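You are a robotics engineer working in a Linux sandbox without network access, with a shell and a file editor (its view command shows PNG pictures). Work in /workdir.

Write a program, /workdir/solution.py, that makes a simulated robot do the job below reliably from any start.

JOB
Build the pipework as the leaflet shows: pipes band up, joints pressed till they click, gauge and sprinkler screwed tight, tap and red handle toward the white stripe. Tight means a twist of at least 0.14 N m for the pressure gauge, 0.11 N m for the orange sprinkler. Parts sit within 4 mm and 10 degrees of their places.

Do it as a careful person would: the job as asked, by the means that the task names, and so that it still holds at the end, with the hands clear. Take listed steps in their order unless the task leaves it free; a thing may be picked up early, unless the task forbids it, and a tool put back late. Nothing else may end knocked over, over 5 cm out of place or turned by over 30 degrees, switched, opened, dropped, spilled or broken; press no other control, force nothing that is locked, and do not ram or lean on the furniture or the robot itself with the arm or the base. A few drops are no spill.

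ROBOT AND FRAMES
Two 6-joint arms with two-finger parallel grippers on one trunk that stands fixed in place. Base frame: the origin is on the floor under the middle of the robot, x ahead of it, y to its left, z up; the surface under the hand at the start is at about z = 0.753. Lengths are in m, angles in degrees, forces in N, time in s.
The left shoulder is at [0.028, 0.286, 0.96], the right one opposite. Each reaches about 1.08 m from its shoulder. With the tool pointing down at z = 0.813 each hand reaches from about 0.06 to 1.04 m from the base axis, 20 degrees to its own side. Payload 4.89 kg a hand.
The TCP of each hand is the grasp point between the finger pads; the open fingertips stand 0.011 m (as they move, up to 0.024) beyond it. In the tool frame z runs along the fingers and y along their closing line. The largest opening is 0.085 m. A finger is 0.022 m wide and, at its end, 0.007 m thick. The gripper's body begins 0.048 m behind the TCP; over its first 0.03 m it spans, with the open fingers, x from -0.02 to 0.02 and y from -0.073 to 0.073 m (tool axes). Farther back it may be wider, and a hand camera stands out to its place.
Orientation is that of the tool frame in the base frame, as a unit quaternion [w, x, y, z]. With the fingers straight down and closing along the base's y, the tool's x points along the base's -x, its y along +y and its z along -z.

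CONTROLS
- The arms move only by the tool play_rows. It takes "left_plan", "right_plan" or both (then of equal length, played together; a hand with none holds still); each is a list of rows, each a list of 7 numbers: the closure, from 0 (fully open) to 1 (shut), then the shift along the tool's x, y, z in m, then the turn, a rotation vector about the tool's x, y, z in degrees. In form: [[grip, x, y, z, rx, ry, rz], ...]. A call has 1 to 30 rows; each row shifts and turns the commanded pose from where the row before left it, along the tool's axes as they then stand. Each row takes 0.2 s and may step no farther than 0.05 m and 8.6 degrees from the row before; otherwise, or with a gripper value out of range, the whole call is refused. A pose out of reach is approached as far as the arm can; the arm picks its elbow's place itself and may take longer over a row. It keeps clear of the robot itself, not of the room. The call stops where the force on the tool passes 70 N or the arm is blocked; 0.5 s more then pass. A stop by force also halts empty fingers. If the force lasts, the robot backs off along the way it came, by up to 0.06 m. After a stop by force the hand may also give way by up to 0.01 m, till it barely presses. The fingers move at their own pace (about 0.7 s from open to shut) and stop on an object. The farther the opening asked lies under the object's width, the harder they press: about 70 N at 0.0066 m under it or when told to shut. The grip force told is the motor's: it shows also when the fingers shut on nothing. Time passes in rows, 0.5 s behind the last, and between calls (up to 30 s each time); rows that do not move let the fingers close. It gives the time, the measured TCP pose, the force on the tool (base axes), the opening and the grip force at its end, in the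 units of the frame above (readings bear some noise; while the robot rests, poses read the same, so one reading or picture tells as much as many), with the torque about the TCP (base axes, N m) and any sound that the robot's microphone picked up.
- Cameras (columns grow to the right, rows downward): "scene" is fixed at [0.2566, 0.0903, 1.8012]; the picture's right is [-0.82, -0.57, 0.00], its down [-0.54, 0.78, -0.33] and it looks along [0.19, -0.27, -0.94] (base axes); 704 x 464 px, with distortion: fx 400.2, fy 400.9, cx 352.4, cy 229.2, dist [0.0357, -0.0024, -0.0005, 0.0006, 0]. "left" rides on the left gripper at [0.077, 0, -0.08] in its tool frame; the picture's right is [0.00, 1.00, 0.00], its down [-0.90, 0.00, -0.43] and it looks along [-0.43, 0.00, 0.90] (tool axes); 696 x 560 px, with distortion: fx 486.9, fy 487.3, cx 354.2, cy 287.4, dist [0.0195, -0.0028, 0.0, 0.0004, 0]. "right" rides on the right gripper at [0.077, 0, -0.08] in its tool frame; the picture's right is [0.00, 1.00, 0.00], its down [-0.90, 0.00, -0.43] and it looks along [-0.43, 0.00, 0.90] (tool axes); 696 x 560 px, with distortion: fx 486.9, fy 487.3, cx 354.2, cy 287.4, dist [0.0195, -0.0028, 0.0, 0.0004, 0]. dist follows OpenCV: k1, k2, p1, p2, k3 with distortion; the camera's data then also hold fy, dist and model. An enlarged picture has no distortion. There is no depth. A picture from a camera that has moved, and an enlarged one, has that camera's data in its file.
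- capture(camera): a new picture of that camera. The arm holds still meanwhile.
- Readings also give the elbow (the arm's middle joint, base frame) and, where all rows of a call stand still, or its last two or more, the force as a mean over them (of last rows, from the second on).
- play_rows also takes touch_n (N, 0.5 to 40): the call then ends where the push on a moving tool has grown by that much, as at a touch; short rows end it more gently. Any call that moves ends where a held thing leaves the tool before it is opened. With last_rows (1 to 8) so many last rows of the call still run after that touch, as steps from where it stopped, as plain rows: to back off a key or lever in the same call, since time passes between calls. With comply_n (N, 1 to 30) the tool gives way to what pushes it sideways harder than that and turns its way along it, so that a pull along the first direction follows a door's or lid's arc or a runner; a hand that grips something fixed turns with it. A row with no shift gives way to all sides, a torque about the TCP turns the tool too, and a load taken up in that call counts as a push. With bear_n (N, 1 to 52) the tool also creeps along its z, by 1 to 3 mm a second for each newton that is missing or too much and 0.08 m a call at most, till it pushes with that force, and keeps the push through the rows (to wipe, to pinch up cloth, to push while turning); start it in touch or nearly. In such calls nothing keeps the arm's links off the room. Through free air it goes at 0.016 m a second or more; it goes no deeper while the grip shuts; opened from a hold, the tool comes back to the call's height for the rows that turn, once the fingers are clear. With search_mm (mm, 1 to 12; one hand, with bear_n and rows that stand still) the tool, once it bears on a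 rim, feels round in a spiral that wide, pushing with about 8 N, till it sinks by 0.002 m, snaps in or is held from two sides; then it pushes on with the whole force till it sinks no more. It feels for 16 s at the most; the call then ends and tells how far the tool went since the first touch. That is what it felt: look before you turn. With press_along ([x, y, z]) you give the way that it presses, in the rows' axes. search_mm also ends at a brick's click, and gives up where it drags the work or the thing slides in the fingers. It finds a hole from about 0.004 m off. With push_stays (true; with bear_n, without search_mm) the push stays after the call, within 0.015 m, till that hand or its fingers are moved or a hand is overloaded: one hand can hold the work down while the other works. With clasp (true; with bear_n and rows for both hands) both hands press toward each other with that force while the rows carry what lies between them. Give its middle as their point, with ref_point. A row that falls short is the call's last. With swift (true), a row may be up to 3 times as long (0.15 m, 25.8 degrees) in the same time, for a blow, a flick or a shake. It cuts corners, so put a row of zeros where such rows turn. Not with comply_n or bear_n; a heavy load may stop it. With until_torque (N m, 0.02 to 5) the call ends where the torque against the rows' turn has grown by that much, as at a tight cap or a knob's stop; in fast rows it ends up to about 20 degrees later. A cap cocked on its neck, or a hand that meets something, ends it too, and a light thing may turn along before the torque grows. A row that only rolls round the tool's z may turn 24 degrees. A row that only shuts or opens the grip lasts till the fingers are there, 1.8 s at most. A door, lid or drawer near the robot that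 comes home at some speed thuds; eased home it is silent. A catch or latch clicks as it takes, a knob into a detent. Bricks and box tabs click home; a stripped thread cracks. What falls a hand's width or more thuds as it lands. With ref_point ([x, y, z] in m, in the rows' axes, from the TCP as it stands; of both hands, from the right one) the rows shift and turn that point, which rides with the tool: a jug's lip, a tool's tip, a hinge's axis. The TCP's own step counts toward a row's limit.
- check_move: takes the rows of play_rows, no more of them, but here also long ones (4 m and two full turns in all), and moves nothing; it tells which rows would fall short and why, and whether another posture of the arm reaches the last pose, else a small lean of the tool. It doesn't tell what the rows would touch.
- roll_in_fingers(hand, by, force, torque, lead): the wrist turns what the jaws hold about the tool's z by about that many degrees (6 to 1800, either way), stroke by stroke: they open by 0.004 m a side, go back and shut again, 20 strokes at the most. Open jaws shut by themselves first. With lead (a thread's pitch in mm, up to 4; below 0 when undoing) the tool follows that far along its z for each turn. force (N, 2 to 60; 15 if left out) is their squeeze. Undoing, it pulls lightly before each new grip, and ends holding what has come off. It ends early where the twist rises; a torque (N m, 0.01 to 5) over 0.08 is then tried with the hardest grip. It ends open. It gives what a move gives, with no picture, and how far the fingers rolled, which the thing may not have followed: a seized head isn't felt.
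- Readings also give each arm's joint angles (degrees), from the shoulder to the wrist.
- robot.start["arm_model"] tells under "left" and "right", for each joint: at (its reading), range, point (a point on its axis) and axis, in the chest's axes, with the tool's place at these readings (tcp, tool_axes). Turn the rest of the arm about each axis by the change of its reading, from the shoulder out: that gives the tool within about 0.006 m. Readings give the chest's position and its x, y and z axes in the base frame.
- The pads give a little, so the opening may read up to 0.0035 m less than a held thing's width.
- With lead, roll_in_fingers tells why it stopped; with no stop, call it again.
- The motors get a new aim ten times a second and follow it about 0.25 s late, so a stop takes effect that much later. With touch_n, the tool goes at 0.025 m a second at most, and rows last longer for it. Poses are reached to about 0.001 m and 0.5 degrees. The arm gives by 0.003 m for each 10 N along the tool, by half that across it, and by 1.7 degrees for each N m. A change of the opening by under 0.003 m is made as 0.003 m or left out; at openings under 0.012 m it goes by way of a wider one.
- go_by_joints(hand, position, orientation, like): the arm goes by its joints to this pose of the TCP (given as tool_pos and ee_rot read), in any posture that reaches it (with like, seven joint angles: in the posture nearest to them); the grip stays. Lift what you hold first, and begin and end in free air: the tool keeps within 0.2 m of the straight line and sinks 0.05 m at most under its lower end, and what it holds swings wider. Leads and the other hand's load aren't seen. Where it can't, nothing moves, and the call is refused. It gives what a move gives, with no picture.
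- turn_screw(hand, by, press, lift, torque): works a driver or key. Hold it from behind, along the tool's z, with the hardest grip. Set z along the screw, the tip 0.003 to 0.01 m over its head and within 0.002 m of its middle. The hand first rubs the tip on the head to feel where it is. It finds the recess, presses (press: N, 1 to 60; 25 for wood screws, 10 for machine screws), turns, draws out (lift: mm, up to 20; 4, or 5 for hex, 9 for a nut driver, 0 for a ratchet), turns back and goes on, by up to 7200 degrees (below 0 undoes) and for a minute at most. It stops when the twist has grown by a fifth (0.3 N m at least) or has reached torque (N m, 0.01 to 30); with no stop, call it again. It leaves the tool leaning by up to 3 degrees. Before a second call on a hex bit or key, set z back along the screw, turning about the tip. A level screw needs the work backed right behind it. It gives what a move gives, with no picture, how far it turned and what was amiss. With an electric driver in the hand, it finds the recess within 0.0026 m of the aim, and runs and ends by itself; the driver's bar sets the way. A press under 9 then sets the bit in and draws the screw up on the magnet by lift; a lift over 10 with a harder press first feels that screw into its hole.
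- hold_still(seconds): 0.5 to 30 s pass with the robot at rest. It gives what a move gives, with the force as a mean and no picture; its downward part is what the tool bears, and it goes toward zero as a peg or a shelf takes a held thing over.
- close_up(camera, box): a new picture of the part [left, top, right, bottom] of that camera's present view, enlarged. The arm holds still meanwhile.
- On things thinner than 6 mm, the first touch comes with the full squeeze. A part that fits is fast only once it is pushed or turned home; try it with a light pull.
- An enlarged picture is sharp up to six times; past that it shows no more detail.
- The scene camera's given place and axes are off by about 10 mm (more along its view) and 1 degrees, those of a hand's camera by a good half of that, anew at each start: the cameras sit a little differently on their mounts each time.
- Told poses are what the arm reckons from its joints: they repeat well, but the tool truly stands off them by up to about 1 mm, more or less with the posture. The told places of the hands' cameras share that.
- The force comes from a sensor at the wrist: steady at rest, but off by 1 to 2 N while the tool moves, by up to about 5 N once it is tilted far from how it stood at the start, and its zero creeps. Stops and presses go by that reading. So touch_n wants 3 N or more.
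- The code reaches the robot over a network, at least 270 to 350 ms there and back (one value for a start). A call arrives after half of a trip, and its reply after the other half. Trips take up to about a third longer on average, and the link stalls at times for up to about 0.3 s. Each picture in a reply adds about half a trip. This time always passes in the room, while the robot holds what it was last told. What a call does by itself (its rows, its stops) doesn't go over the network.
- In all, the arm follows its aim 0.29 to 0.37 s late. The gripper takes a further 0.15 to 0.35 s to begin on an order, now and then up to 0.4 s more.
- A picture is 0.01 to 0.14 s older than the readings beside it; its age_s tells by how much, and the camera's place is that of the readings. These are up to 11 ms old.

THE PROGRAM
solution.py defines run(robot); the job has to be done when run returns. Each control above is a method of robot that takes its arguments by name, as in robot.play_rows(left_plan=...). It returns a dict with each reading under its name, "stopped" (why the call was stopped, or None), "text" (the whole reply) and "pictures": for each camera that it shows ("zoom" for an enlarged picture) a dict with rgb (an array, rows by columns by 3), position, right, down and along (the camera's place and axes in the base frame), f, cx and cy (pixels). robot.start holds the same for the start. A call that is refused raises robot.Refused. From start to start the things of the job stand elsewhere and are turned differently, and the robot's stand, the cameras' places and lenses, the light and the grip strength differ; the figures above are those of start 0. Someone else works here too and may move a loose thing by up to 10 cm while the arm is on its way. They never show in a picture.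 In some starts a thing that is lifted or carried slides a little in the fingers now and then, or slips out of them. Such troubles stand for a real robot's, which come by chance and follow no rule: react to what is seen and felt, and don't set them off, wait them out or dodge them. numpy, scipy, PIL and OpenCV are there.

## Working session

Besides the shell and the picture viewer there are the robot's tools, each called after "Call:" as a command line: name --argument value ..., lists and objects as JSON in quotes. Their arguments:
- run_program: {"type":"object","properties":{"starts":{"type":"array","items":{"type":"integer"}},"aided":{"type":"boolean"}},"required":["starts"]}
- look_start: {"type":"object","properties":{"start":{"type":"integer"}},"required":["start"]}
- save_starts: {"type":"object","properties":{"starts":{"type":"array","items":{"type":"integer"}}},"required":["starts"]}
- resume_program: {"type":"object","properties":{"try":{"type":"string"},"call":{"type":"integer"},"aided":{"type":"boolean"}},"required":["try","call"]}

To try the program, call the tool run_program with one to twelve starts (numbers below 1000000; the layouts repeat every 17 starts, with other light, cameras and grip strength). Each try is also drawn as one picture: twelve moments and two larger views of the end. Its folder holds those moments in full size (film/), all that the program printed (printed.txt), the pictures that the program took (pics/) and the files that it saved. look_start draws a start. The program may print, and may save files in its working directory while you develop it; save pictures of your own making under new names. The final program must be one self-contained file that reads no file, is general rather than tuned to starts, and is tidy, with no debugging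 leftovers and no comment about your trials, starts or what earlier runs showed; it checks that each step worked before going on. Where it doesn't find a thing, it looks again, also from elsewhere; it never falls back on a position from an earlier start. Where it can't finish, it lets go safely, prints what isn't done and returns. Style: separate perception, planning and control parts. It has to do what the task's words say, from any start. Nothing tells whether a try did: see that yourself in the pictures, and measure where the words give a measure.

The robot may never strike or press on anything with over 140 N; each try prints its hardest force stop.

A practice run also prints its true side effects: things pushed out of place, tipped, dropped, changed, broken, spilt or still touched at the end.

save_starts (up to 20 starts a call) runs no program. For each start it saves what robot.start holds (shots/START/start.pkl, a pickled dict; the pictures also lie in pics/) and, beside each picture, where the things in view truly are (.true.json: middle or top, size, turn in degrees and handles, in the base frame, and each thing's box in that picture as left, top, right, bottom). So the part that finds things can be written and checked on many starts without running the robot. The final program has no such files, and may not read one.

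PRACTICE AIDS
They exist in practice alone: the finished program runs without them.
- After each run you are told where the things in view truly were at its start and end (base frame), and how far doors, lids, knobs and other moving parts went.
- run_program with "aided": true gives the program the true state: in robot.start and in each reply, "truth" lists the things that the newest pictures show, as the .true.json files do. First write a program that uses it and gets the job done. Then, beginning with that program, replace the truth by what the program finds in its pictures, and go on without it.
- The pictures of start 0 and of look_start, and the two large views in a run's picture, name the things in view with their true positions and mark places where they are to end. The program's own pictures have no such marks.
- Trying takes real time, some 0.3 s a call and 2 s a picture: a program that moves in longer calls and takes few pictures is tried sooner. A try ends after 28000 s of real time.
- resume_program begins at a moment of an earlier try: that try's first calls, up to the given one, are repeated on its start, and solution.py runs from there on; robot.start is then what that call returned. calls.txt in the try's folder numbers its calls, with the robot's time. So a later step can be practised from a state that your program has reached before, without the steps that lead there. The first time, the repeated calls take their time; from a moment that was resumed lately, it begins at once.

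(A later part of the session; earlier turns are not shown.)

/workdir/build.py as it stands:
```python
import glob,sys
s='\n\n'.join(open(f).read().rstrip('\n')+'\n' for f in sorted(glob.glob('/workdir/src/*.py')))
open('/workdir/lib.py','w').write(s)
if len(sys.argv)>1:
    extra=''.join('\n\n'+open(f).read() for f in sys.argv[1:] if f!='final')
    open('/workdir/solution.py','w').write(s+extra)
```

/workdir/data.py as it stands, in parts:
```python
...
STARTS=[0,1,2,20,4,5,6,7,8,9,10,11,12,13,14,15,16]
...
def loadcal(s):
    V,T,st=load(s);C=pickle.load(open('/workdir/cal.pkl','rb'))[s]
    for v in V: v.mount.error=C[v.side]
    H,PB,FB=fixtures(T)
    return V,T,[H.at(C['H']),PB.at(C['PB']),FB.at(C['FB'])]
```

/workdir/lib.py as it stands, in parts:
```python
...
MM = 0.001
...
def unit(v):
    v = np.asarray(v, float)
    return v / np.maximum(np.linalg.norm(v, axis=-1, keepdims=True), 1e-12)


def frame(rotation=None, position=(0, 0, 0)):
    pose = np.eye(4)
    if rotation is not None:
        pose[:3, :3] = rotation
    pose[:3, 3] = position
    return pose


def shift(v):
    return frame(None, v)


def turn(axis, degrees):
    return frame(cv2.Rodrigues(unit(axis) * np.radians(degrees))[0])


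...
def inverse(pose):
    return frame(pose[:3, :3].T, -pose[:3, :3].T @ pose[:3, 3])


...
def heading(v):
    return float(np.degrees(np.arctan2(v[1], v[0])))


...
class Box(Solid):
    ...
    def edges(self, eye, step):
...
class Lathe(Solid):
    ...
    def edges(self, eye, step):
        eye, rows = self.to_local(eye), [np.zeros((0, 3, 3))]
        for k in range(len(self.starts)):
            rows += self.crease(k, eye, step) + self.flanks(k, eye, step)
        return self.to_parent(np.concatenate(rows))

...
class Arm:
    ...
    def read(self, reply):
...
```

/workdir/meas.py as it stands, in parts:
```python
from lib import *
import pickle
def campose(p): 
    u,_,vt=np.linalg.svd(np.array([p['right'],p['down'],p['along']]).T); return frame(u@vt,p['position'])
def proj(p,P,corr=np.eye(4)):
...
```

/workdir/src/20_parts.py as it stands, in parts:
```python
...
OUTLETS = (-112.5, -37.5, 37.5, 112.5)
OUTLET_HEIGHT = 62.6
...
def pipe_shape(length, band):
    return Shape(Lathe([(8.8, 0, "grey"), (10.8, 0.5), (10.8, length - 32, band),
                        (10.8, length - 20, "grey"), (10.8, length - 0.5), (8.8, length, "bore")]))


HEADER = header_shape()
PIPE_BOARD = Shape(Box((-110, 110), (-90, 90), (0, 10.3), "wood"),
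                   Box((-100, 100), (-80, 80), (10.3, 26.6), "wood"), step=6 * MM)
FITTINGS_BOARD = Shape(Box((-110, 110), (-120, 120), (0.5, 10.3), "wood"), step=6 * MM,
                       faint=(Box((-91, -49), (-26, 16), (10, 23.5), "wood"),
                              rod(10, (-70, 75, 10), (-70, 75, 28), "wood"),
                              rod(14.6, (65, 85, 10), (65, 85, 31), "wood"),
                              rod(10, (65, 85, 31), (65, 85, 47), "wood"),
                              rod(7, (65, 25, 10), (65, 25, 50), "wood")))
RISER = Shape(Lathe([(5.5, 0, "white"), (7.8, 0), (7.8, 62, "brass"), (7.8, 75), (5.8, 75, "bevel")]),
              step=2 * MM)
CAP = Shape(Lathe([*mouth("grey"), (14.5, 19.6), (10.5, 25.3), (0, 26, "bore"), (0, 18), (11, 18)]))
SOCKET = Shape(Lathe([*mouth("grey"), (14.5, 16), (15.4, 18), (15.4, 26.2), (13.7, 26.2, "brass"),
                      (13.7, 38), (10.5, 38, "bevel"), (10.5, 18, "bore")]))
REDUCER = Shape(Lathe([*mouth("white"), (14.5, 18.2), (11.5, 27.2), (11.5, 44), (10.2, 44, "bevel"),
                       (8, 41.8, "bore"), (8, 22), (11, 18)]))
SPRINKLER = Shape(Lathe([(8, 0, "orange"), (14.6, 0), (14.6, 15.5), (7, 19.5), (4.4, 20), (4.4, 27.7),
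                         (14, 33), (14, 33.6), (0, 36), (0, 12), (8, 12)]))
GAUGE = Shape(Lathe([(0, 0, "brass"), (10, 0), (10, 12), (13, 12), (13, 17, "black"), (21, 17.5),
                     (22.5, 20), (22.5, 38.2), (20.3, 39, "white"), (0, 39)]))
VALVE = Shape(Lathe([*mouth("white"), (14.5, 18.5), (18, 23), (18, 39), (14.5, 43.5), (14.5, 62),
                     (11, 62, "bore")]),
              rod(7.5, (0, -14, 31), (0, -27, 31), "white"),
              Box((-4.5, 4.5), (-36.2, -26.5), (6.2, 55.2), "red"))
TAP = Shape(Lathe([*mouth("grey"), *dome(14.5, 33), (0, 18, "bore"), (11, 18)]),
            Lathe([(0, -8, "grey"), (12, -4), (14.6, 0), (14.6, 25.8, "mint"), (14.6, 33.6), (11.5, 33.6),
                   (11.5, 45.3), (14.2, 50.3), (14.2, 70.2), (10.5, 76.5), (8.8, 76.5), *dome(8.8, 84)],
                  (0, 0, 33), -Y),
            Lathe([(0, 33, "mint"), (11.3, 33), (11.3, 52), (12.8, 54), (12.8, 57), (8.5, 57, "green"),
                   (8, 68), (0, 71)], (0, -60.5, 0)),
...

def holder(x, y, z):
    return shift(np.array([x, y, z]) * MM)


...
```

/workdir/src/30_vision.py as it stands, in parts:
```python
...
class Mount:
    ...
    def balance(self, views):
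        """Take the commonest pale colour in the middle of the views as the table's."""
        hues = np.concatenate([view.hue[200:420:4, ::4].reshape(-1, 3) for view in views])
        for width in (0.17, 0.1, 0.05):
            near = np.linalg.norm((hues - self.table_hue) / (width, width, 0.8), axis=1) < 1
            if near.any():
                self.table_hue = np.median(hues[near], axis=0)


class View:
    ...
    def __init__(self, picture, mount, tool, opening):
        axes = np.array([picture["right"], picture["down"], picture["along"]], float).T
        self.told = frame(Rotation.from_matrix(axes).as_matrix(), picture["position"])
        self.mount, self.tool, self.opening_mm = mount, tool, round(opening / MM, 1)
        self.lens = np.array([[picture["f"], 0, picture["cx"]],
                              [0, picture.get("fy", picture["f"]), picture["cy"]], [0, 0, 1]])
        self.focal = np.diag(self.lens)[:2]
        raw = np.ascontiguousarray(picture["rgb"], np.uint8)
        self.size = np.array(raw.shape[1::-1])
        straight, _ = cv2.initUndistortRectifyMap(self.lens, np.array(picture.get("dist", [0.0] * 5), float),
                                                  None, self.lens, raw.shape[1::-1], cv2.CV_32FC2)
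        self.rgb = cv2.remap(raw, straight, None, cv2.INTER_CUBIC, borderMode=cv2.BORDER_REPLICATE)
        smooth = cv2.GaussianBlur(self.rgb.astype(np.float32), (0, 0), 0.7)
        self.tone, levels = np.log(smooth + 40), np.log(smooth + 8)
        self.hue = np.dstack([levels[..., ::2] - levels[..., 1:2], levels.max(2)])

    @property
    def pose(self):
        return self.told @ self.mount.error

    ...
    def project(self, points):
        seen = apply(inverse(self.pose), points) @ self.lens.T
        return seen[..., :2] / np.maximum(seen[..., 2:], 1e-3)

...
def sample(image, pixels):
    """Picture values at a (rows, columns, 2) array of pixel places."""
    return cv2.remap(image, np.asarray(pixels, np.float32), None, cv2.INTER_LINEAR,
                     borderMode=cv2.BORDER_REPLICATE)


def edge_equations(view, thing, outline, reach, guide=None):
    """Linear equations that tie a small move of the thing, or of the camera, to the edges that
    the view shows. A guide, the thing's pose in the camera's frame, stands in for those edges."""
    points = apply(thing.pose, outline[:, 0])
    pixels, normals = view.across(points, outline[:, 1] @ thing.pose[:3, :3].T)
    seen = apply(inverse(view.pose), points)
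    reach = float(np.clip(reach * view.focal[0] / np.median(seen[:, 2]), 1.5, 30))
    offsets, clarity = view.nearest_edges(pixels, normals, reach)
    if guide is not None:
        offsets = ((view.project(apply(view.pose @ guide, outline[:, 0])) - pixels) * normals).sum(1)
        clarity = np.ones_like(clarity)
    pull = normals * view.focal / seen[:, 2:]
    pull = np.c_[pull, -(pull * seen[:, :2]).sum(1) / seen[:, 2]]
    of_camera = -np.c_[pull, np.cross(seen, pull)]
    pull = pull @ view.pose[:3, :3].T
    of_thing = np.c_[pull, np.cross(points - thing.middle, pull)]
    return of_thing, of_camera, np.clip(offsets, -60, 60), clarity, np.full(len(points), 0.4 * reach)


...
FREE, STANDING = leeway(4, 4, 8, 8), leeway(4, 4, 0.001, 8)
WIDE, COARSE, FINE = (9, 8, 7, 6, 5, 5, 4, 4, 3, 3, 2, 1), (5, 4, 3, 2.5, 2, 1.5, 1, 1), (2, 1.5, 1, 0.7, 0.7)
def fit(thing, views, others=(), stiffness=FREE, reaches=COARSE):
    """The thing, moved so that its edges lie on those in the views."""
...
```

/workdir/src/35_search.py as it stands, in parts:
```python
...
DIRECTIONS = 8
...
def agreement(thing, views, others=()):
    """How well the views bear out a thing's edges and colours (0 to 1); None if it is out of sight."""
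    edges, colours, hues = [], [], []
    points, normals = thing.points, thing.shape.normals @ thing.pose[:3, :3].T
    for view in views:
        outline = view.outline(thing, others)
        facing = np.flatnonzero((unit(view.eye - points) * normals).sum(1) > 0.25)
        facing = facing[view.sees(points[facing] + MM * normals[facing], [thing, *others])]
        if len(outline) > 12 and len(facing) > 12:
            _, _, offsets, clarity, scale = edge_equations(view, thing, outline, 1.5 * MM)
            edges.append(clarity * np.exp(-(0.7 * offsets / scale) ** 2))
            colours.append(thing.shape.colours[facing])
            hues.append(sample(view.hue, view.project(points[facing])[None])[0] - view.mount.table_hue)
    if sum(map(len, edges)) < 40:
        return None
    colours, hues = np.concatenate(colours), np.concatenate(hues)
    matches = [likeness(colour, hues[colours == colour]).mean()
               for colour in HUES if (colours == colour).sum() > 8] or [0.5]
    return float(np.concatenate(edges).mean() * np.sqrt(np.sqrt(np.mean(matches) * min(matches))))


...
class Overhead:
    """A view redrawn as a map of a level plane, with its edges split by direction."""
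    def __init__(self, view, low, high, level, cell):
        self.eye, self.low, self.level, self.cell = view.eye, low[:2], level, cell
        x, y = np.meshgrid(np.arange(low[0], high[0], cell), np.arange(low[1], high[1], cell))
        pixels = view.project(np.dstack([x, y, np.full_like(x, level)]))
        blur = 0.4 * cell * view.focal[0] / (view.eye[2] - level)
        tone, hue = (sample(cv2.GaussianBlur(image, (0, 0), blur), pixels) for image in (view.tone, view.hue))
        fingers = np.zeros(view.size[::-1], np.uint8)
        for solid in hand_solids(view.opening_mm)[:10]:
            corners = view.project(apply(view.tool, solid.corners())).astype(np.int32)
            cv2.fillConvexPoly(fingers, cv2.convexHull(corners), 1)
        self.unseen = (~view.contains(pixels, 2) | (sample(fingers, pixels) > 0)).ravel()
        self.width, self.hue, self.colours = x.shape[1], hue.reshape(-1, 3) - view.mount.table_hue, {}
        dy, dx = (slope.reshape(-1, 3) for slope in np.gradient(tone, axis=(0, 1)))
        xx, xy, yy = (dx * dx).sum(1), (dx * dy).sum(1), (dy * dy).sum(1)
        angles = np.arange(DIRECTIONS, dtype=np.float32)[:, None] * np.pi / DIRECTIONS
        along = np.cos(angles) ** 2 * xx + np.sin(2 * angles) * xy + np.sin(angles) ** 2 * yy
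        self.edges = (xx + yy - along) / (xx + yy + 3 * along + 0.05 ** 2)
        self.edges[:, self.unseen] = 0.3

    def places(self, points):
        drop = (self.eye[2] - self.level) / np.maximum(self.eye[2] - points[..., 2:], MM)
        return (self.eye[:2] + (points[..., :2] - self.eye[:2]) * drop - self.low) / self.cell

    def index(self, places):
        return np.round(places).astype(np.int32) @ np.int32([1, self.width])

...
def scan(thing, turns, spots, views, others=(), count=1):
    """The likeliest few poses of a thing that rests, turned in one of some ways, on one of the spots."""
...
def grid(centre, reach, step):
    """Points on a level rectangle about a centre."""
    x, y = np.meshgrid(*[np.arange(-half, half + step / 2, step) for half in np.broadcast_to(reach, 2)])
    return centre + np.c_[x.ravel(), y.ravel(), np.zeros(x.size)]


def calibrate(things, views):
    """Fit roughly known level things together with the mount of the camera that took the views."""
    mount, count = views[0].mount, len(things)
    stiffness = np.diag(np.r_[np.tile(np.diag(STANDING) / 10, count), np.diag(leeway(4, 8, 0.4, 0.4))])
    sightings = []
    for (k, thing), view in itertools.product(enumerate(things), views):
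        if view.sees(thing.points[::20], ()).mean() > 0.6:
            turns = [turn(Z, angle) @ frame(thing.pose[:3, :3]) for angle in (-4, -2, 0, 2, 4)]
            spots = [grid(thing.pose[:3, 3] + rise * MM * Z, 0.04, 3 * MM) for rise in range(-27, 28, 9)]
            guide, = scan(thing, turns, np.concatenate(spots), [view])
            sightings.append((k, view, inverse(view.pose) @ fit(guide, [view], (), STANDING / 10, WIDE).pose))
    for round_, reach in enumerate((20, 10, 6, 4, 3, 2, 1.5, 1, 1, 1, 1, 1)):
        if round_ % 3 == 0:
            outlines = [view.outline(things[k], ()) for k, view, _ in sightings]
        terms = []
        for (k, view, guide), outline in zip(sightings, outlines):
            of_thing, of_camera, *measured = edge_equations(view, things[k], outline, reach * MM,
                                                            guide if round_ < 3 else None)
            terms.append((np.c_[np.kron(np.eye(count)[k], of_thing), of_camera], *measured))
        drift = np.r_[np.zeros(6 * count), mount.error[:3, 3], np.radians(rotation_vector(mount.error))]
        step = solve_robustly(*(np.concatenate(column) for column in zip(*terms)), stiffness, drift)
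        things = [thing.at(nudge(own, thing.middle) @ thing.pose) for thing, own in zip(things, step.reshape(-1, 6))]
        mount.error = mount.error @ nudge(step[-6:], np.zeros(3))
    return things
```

View /workdir/v/a.png

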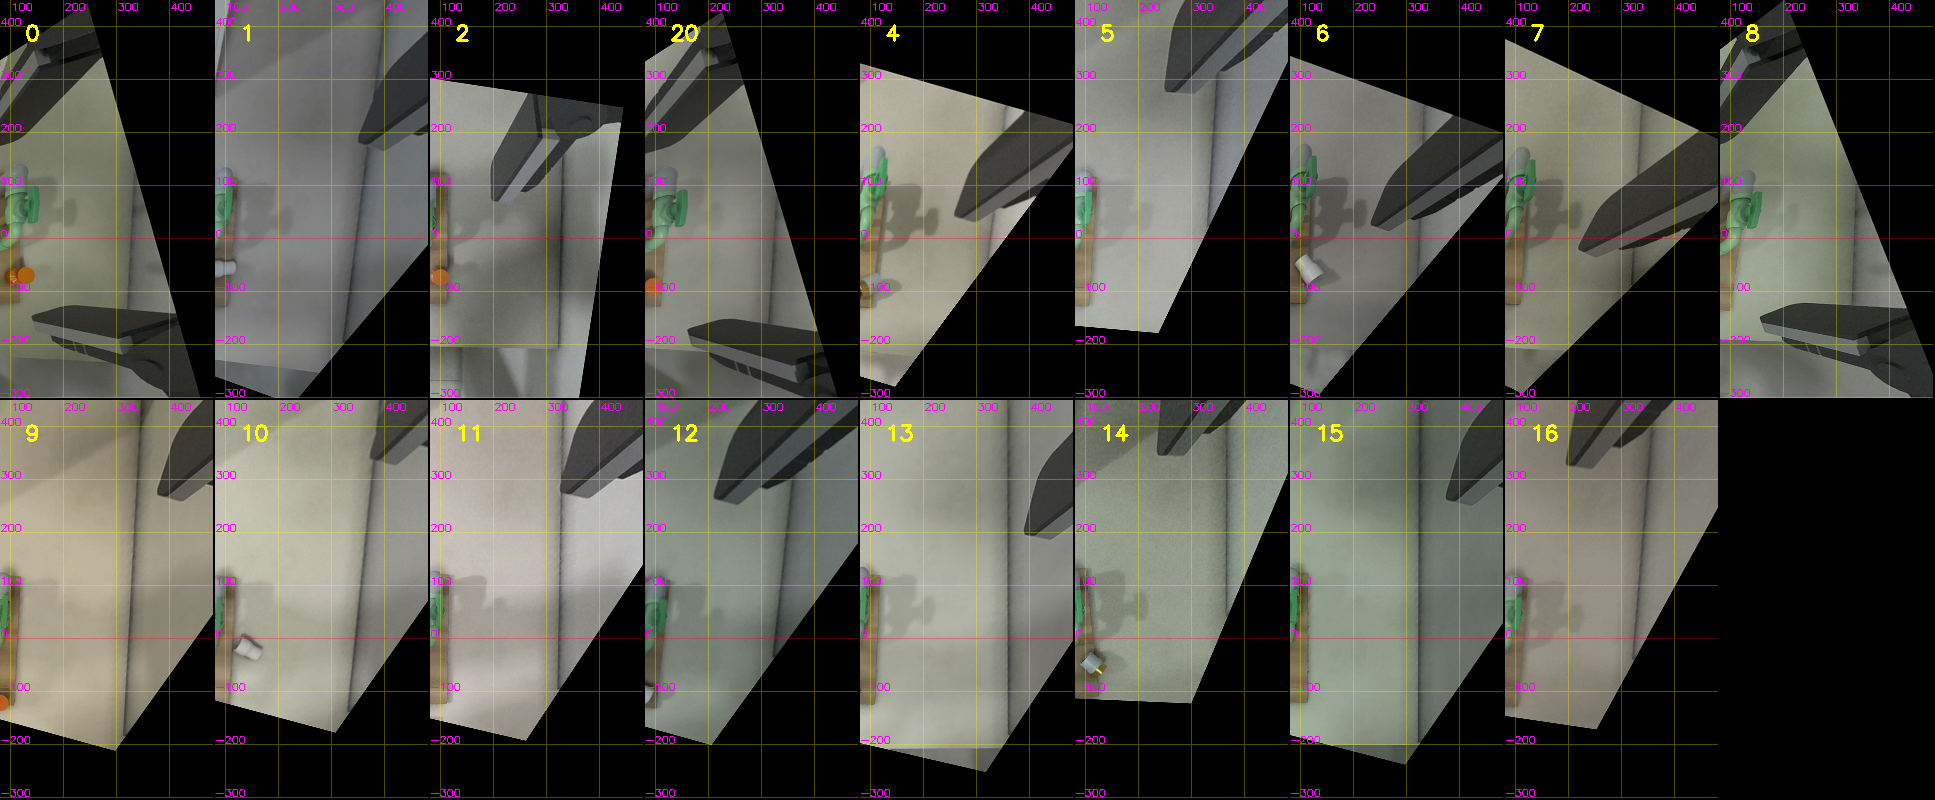

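```bash
cd /workdir && export OMP_NUM_THREADS=1; python3 - <<'EOF'
s=open('src/20_parts.py').read()
i=s.index('def holder(')
s=s[:i]+'''def place(x, y, z):
    return shift(np.array([x, y, z]) * MM)


@dataclass(frozen=True, eq=False)
class Part:
    name: str
    shape: Shape
    board: str  # the board that it is stocked on
    holders: list  # where it may stand on that board
    base: str  # what it goes on
    rim: np.ndarray  # where its foot meets that base, in the base's frame
    tip_height: float  # where the fingertips end when it is taken from above
    waist: tuple  # where it is taken when it lies
    depth: float = 18  # how far it goes past the rim
    twist: float = 0  # the twist that makes it tight, in N m, if it is screwed on

    @property
    def seat(self):
        return self.rim @ place(0, 0, -self.depth)


def pipe(band, length, base, rim):
    return Part(f"{band} pipe", pipe_shape(length, band), "pipe board", PIPE_HOLES, base, rim,
                length - 30, (0, 0, length - 28))


def outlet(number):
    return place(OUTLETS[number], 0, OUTLET_HEIGHT)


FIXTURES = {"header": HEADER, "pipe board": PIPE_BOARD, "fittings board": FITTINGS_BOARD}
PIPE_HOLES = [place(x, y, 11.3) for x in (-70, 0, 70) for y in (-50, 50)]

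# The leaflet's steps. In the header's frame the stripe, the handle and the spout are all toward -y.
STEPS = [
    [pipe("red", 80, "header", outlet(0)), pipe("blue", 70, "header", outlet(1)),
     pipe("green", 110, "header", outlet(2)), pipe("black", 95, "header", outlet(3))],
    [Part("valve", VALVE, "fittings board", [place(-70, 75, 13)], "red pipe", place(0, 0, 80), 45, (0, 0, 31)),
     Part("socket", SOCKET, "fittings board", [], "blue pipe", place(0, 0, 70), 8, (0, 0, 18)),
     Part("reducer", REDUCER, "fittings board", [], "green pipe", place(0, 0, 110), 27, (0, 0, 14.5)),
     Part("cap", CAP, "fittings board", [place(-70, -80, 11.3)], "black pipe", place(0, 0, 95), 4, (0, 0, 14))],
    [Part("gauge", GAUGE, "fittings board", [place(-70, -5, 12)], "socket", place(0, 0, 38), 18, (0, 0, 27),
          depth=12.4, twist=0.14)],
    [pipe("yellow", 60, "valve", place(0, 0, 62)),
     Part("riser", RISER, "pipe board", PIPE_HOLES, "reducer", place(0, 0, 44), 45, (0, 0, 47), depth=16)],
    [Part("sprinkler", SPRINKLER, "fittings board", [], "riser", place(0, 0, 75), 3, (0, 0, 14.5),
          depth=11, twist=0.11)],
    [Part("tap", TAP, "fittings board", [place(65, 85.3, 31.6)], "yellow pipe", place(0, 0, 60), 8,
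          (0, -60.5, 66))],
]
PARTS = [part for step in STEPS for part in step]
'''
s=s.replace("(10.5, 25.3), (0, 26, \"bore\")","(10.5, 26), (0, 26, \"bore\")").replace("(14.5, 19.6)","(14.5, 20.5)")
open('src/20_parts.py','w').write(s)

s=open('src/30_vision.py').read()
s=s.replace('''        self.rgb = cv2.remap(raw, straight, None, cv2.INTER_CUBIC, borderMode=cv2.BORDER_REPLICATE)
        smooth = cv2.GaussianBlur(self.rgb.astype(np.float32), (0, 0), 0.7)
        self.tone, levels = np.log(smooth + 40), np.log(smooth + 8)
        self.hue = np.dstack([levels[..., ::2] - levels[..., 1:2], levels.max(2)])
''','''        rgb = cv2.remap(raw, straight, None, cv2.INTER_CUBIC, borderMode=cv2.BORDER_REPLICATE)
        self.tone = np.log(cv2.GaussianBlur(rgb.astype(np.float32), (0, 0), 0.7) + 40)
''').replace("view.hue[200:420:4, ::4].reshape(-1, 3)","hue_of(view.tone[200:420:4, ::4].reshape(-1, 3))")
s=s.replace('''def edge_equations(''','''def hue_of(tones):
    """Logarithms of red to green, of blue to green, and of the brightness."""
    levels = np.log(np.exp(tones) - 32)
    return np.c_[levels[:, ::2] - levels[:, 1:2], levels.max(1)]


def edge_equations(''')
open('src/30_vision.py','w').write(s)

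s=open('src/35_search.py').read()
s=s.replace("sample(view.hue, view.project(points[facing])[None])[0] - view.mount.table_hue","hue_of(sample(view.tone, view.project(points[facing])[None])[0]) - view.mount.table_hue")
s=s.replace("tone, hue = (sample(cv2.GaussianBlur(image, (0, 0), blur), pixels) for image in (view.tone, view.hue))","tone = sample(cv2.GaussianBlur(view.tone, (0, 0), blur), pixels)").replace("hue.reshape(-1, 3) - view","hue_of(tone.reshape(-1, 3)) - view")
s=s.replace('''            turns = [turn(Z, angle) @ frame(thing.pose[:3, :3]) for angle in (-4, -2, 0, 2, 4)]
            spots = [grid(thing.pose[:3, 3] + rise * MM * Z, 0.04, 3 * MM) for rise in range(-27, 28, 9)]
            guide, = scan(thing, turns, np.concatenate(spots), [view])
            sightings.append((k, view, inverse(view.pose) @ fit(guide, [view], (), STANDING / 10, WIDE).pose))
''','''            sightings.append((k, view, inverse(view.pose) @ sight(thing, view).pose))
''')
s=s.replace('''def calibrate(things, views):''','''def best_of(things, views, others=()):
    """Of several guesses, the one that the views bear out best, and how well; None if all are out of sight."""
    scored = [(agreement(thing, views, others), thing) for thing in things]
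    return max((entry for entry in scored if entry[0] is not None), key=lambda entry: entry[0], default=(None, None))


def sight(thing, view):
    """Where a roughly known level thing seems to be in one view of a camera that is not yet calibrated."""
    turns = [turn(Z, angle) @ frame(thing.pose[:3, :3]) for angle in (-4, -2, 0, 2, 4)]
    spots = [grid(thing.pose[:3, 3] + rise * MM * Z, 0.04, 3 * MM) for rise in range(-27, 28, 9)]
    return fit(scan(thing, turns, np.concatenate(spots), [view])[0], [view], (), STANDING / 10, WIDE)


def find_table_edge(views, centre, outward):
    """The clearest long line on the table's level that lies outward of a centre: a point and its normal."""
    maps = [Overhead(view, centre - 0.7, centre + 0.7, centre[2], 4 * MM) for view in views]
    distances, along, lines = np.arange(0.2, 0.5, 3 * MM), np.linspace(-0.18, 0.3, 60), []
    for angle in np.arange(-14, 14, 0.7):
        normal, tangent, _ = turn(Z, heading(outward) + angle)[:3, :3].T
        points = centre + distances[:, None, None] * normal + along[:, None] * tangent
        layer = round(heading(tangent) * DIRECTIONS / 180) % DIRECTIONS
        cells = maps[0].index(maps[0].places(points))
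        seen = np.array([~overhead.unseen[cells] for overhead in maps])
        clarity = np.array([overhead.edges[layer][cells] for overhead in maps])
        scores = (clarity * seen).sum((0, 2)) / (seen.sum((0, 2)) + 25)
        lines.append((scores.max(), centre + distances[scores.argmax()] * normal, normal))
    return max(lines, key=lambda line: line[0])


def calibrate(things, views):''')
open('src/35_search.py','w').write(s)
s=open('meas.py').read()
s=s.replace("import pickle\n","import pickle\nView.rgb=property(lambda v:np.clip(np.exp(v.tone)-40,0,255).astype(np.uint8),lambda v,x:None)\n",1)
open('meas.py','w').write(s)
EOF
python3 build.py; cat > t4.py <<'EOF'
from data import *
for s in STARTS:
    V,T,F=loadcal(s);B=F[2].pose
    a=unit((F[2].pose[:3,3]-F[1].pose[:3,3])*[1,1,0])
    vs=[v for v in V if v.side=='right' and v.tag in('survey','fit')]
    q,p,n=find_table_edge(vs,B[:3,3],a);q2=find_table_edge(vs,B[:3,3]-.2*a,a)[0]
    print(s,f'{q:.2f} {np.linalg.norm(p-B[:3,3])/MM:.0f} {heading(n)+90:.1f} row {heading(a)+90:.1f} board {heading(B[:3,0])+90:.1f} root gap {(p-[.06,-.42,0])@n:.3f}',end=' | ')
EOF
python3 t4.py
```

```text
0 0.59 323 -4.0 row -1.2 board -1.5 root gap 0.313 | 1 0.62 341 12.5 row 19.5 board 14.8 root gap 0.254 | 2 0.69 335 7.2 row 7.9 board 7.5 root gap 0.226 | 20 0.57 329 -3.6 row -0.8 board -4.5 root gap 0.238 | 4 0.49 329 -4.7 row 1.6 board -4.8 root gap 0.249 | 5 0.73 323 1.4 row 4.9 board 0.9 root gap 0.147 | 6 0.52 329 2.8 row 4.9 board 2.8 root gap 0.332 | 7 0.61 317 6.4 row 9.9 board 6.7 root gap 0.300 | 8 0.53 329 -6.1 row -5.4 board -14.2 root gap 0.327 | 9 0.76 320 12.6 row 15.4 board 12.4 root gap 0.182 | 10 0.70 338 9.5 row 15.1 board 11.7 root gap 0.162 | 11 0.66 320 11.9 row 12.6 board 11.5 root gap 0.226 | 12 0.72 317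 9.4 row 15.7 board 9.5 root gap 0.254 | 13 0.68 356 12.6 row 11.9 board 9.6 root gap 0.210 | 14 0.66 371 2.1 row 2.1 board 8.0 root gap 0.165 | 15 0.79 320 14.2 row 14.2 board 14.1 root gap 0.203 | 16 0.72 317 4.1 row 9.0 board 4.3 root gap 0.176 | 
```

```bash
cd /workdir && ls && cat build.py && wc src/*
```

```text
base.py
build.py
cal.pkl
cal6r.pkl
col.pkl
data.py
exp.py
gt.pkl
lib.py
meas.py
mont.py
pics
r1.py
r2.py
r3.py
r4.py
r5.py
r6.py
r7.py
r8.py
refine.py
runs
shots
solution.py
src
start0
t1.py
t2.py
t3.py
t4.py
tools_show.py
v
import glob,sys
s='\n\n'.join(open(f).read().rstrip('\n')+'\n' for f in sorted(glob.glob('/workdir/src/*.py')))
open('/workdir/lib.py','w').write(s)
if len(sys.argv)>1:
    extra=''.join('\n\n'+open(f).read() for f in sys.argv[1:] if f!='final')
    open('/workdir/solution.py','w').write(s+extra)
  275  1334 11445 src/10_geometry.py
  127   876  6638 src/20_parts.py
   95   602  4624 src/25_body.py
  193  1030  8933 src/30_vision.py
  207  1493 12372 src/35_search.py
   82   368  3684 src/60_arm.py
  979  5703 47696 total
```

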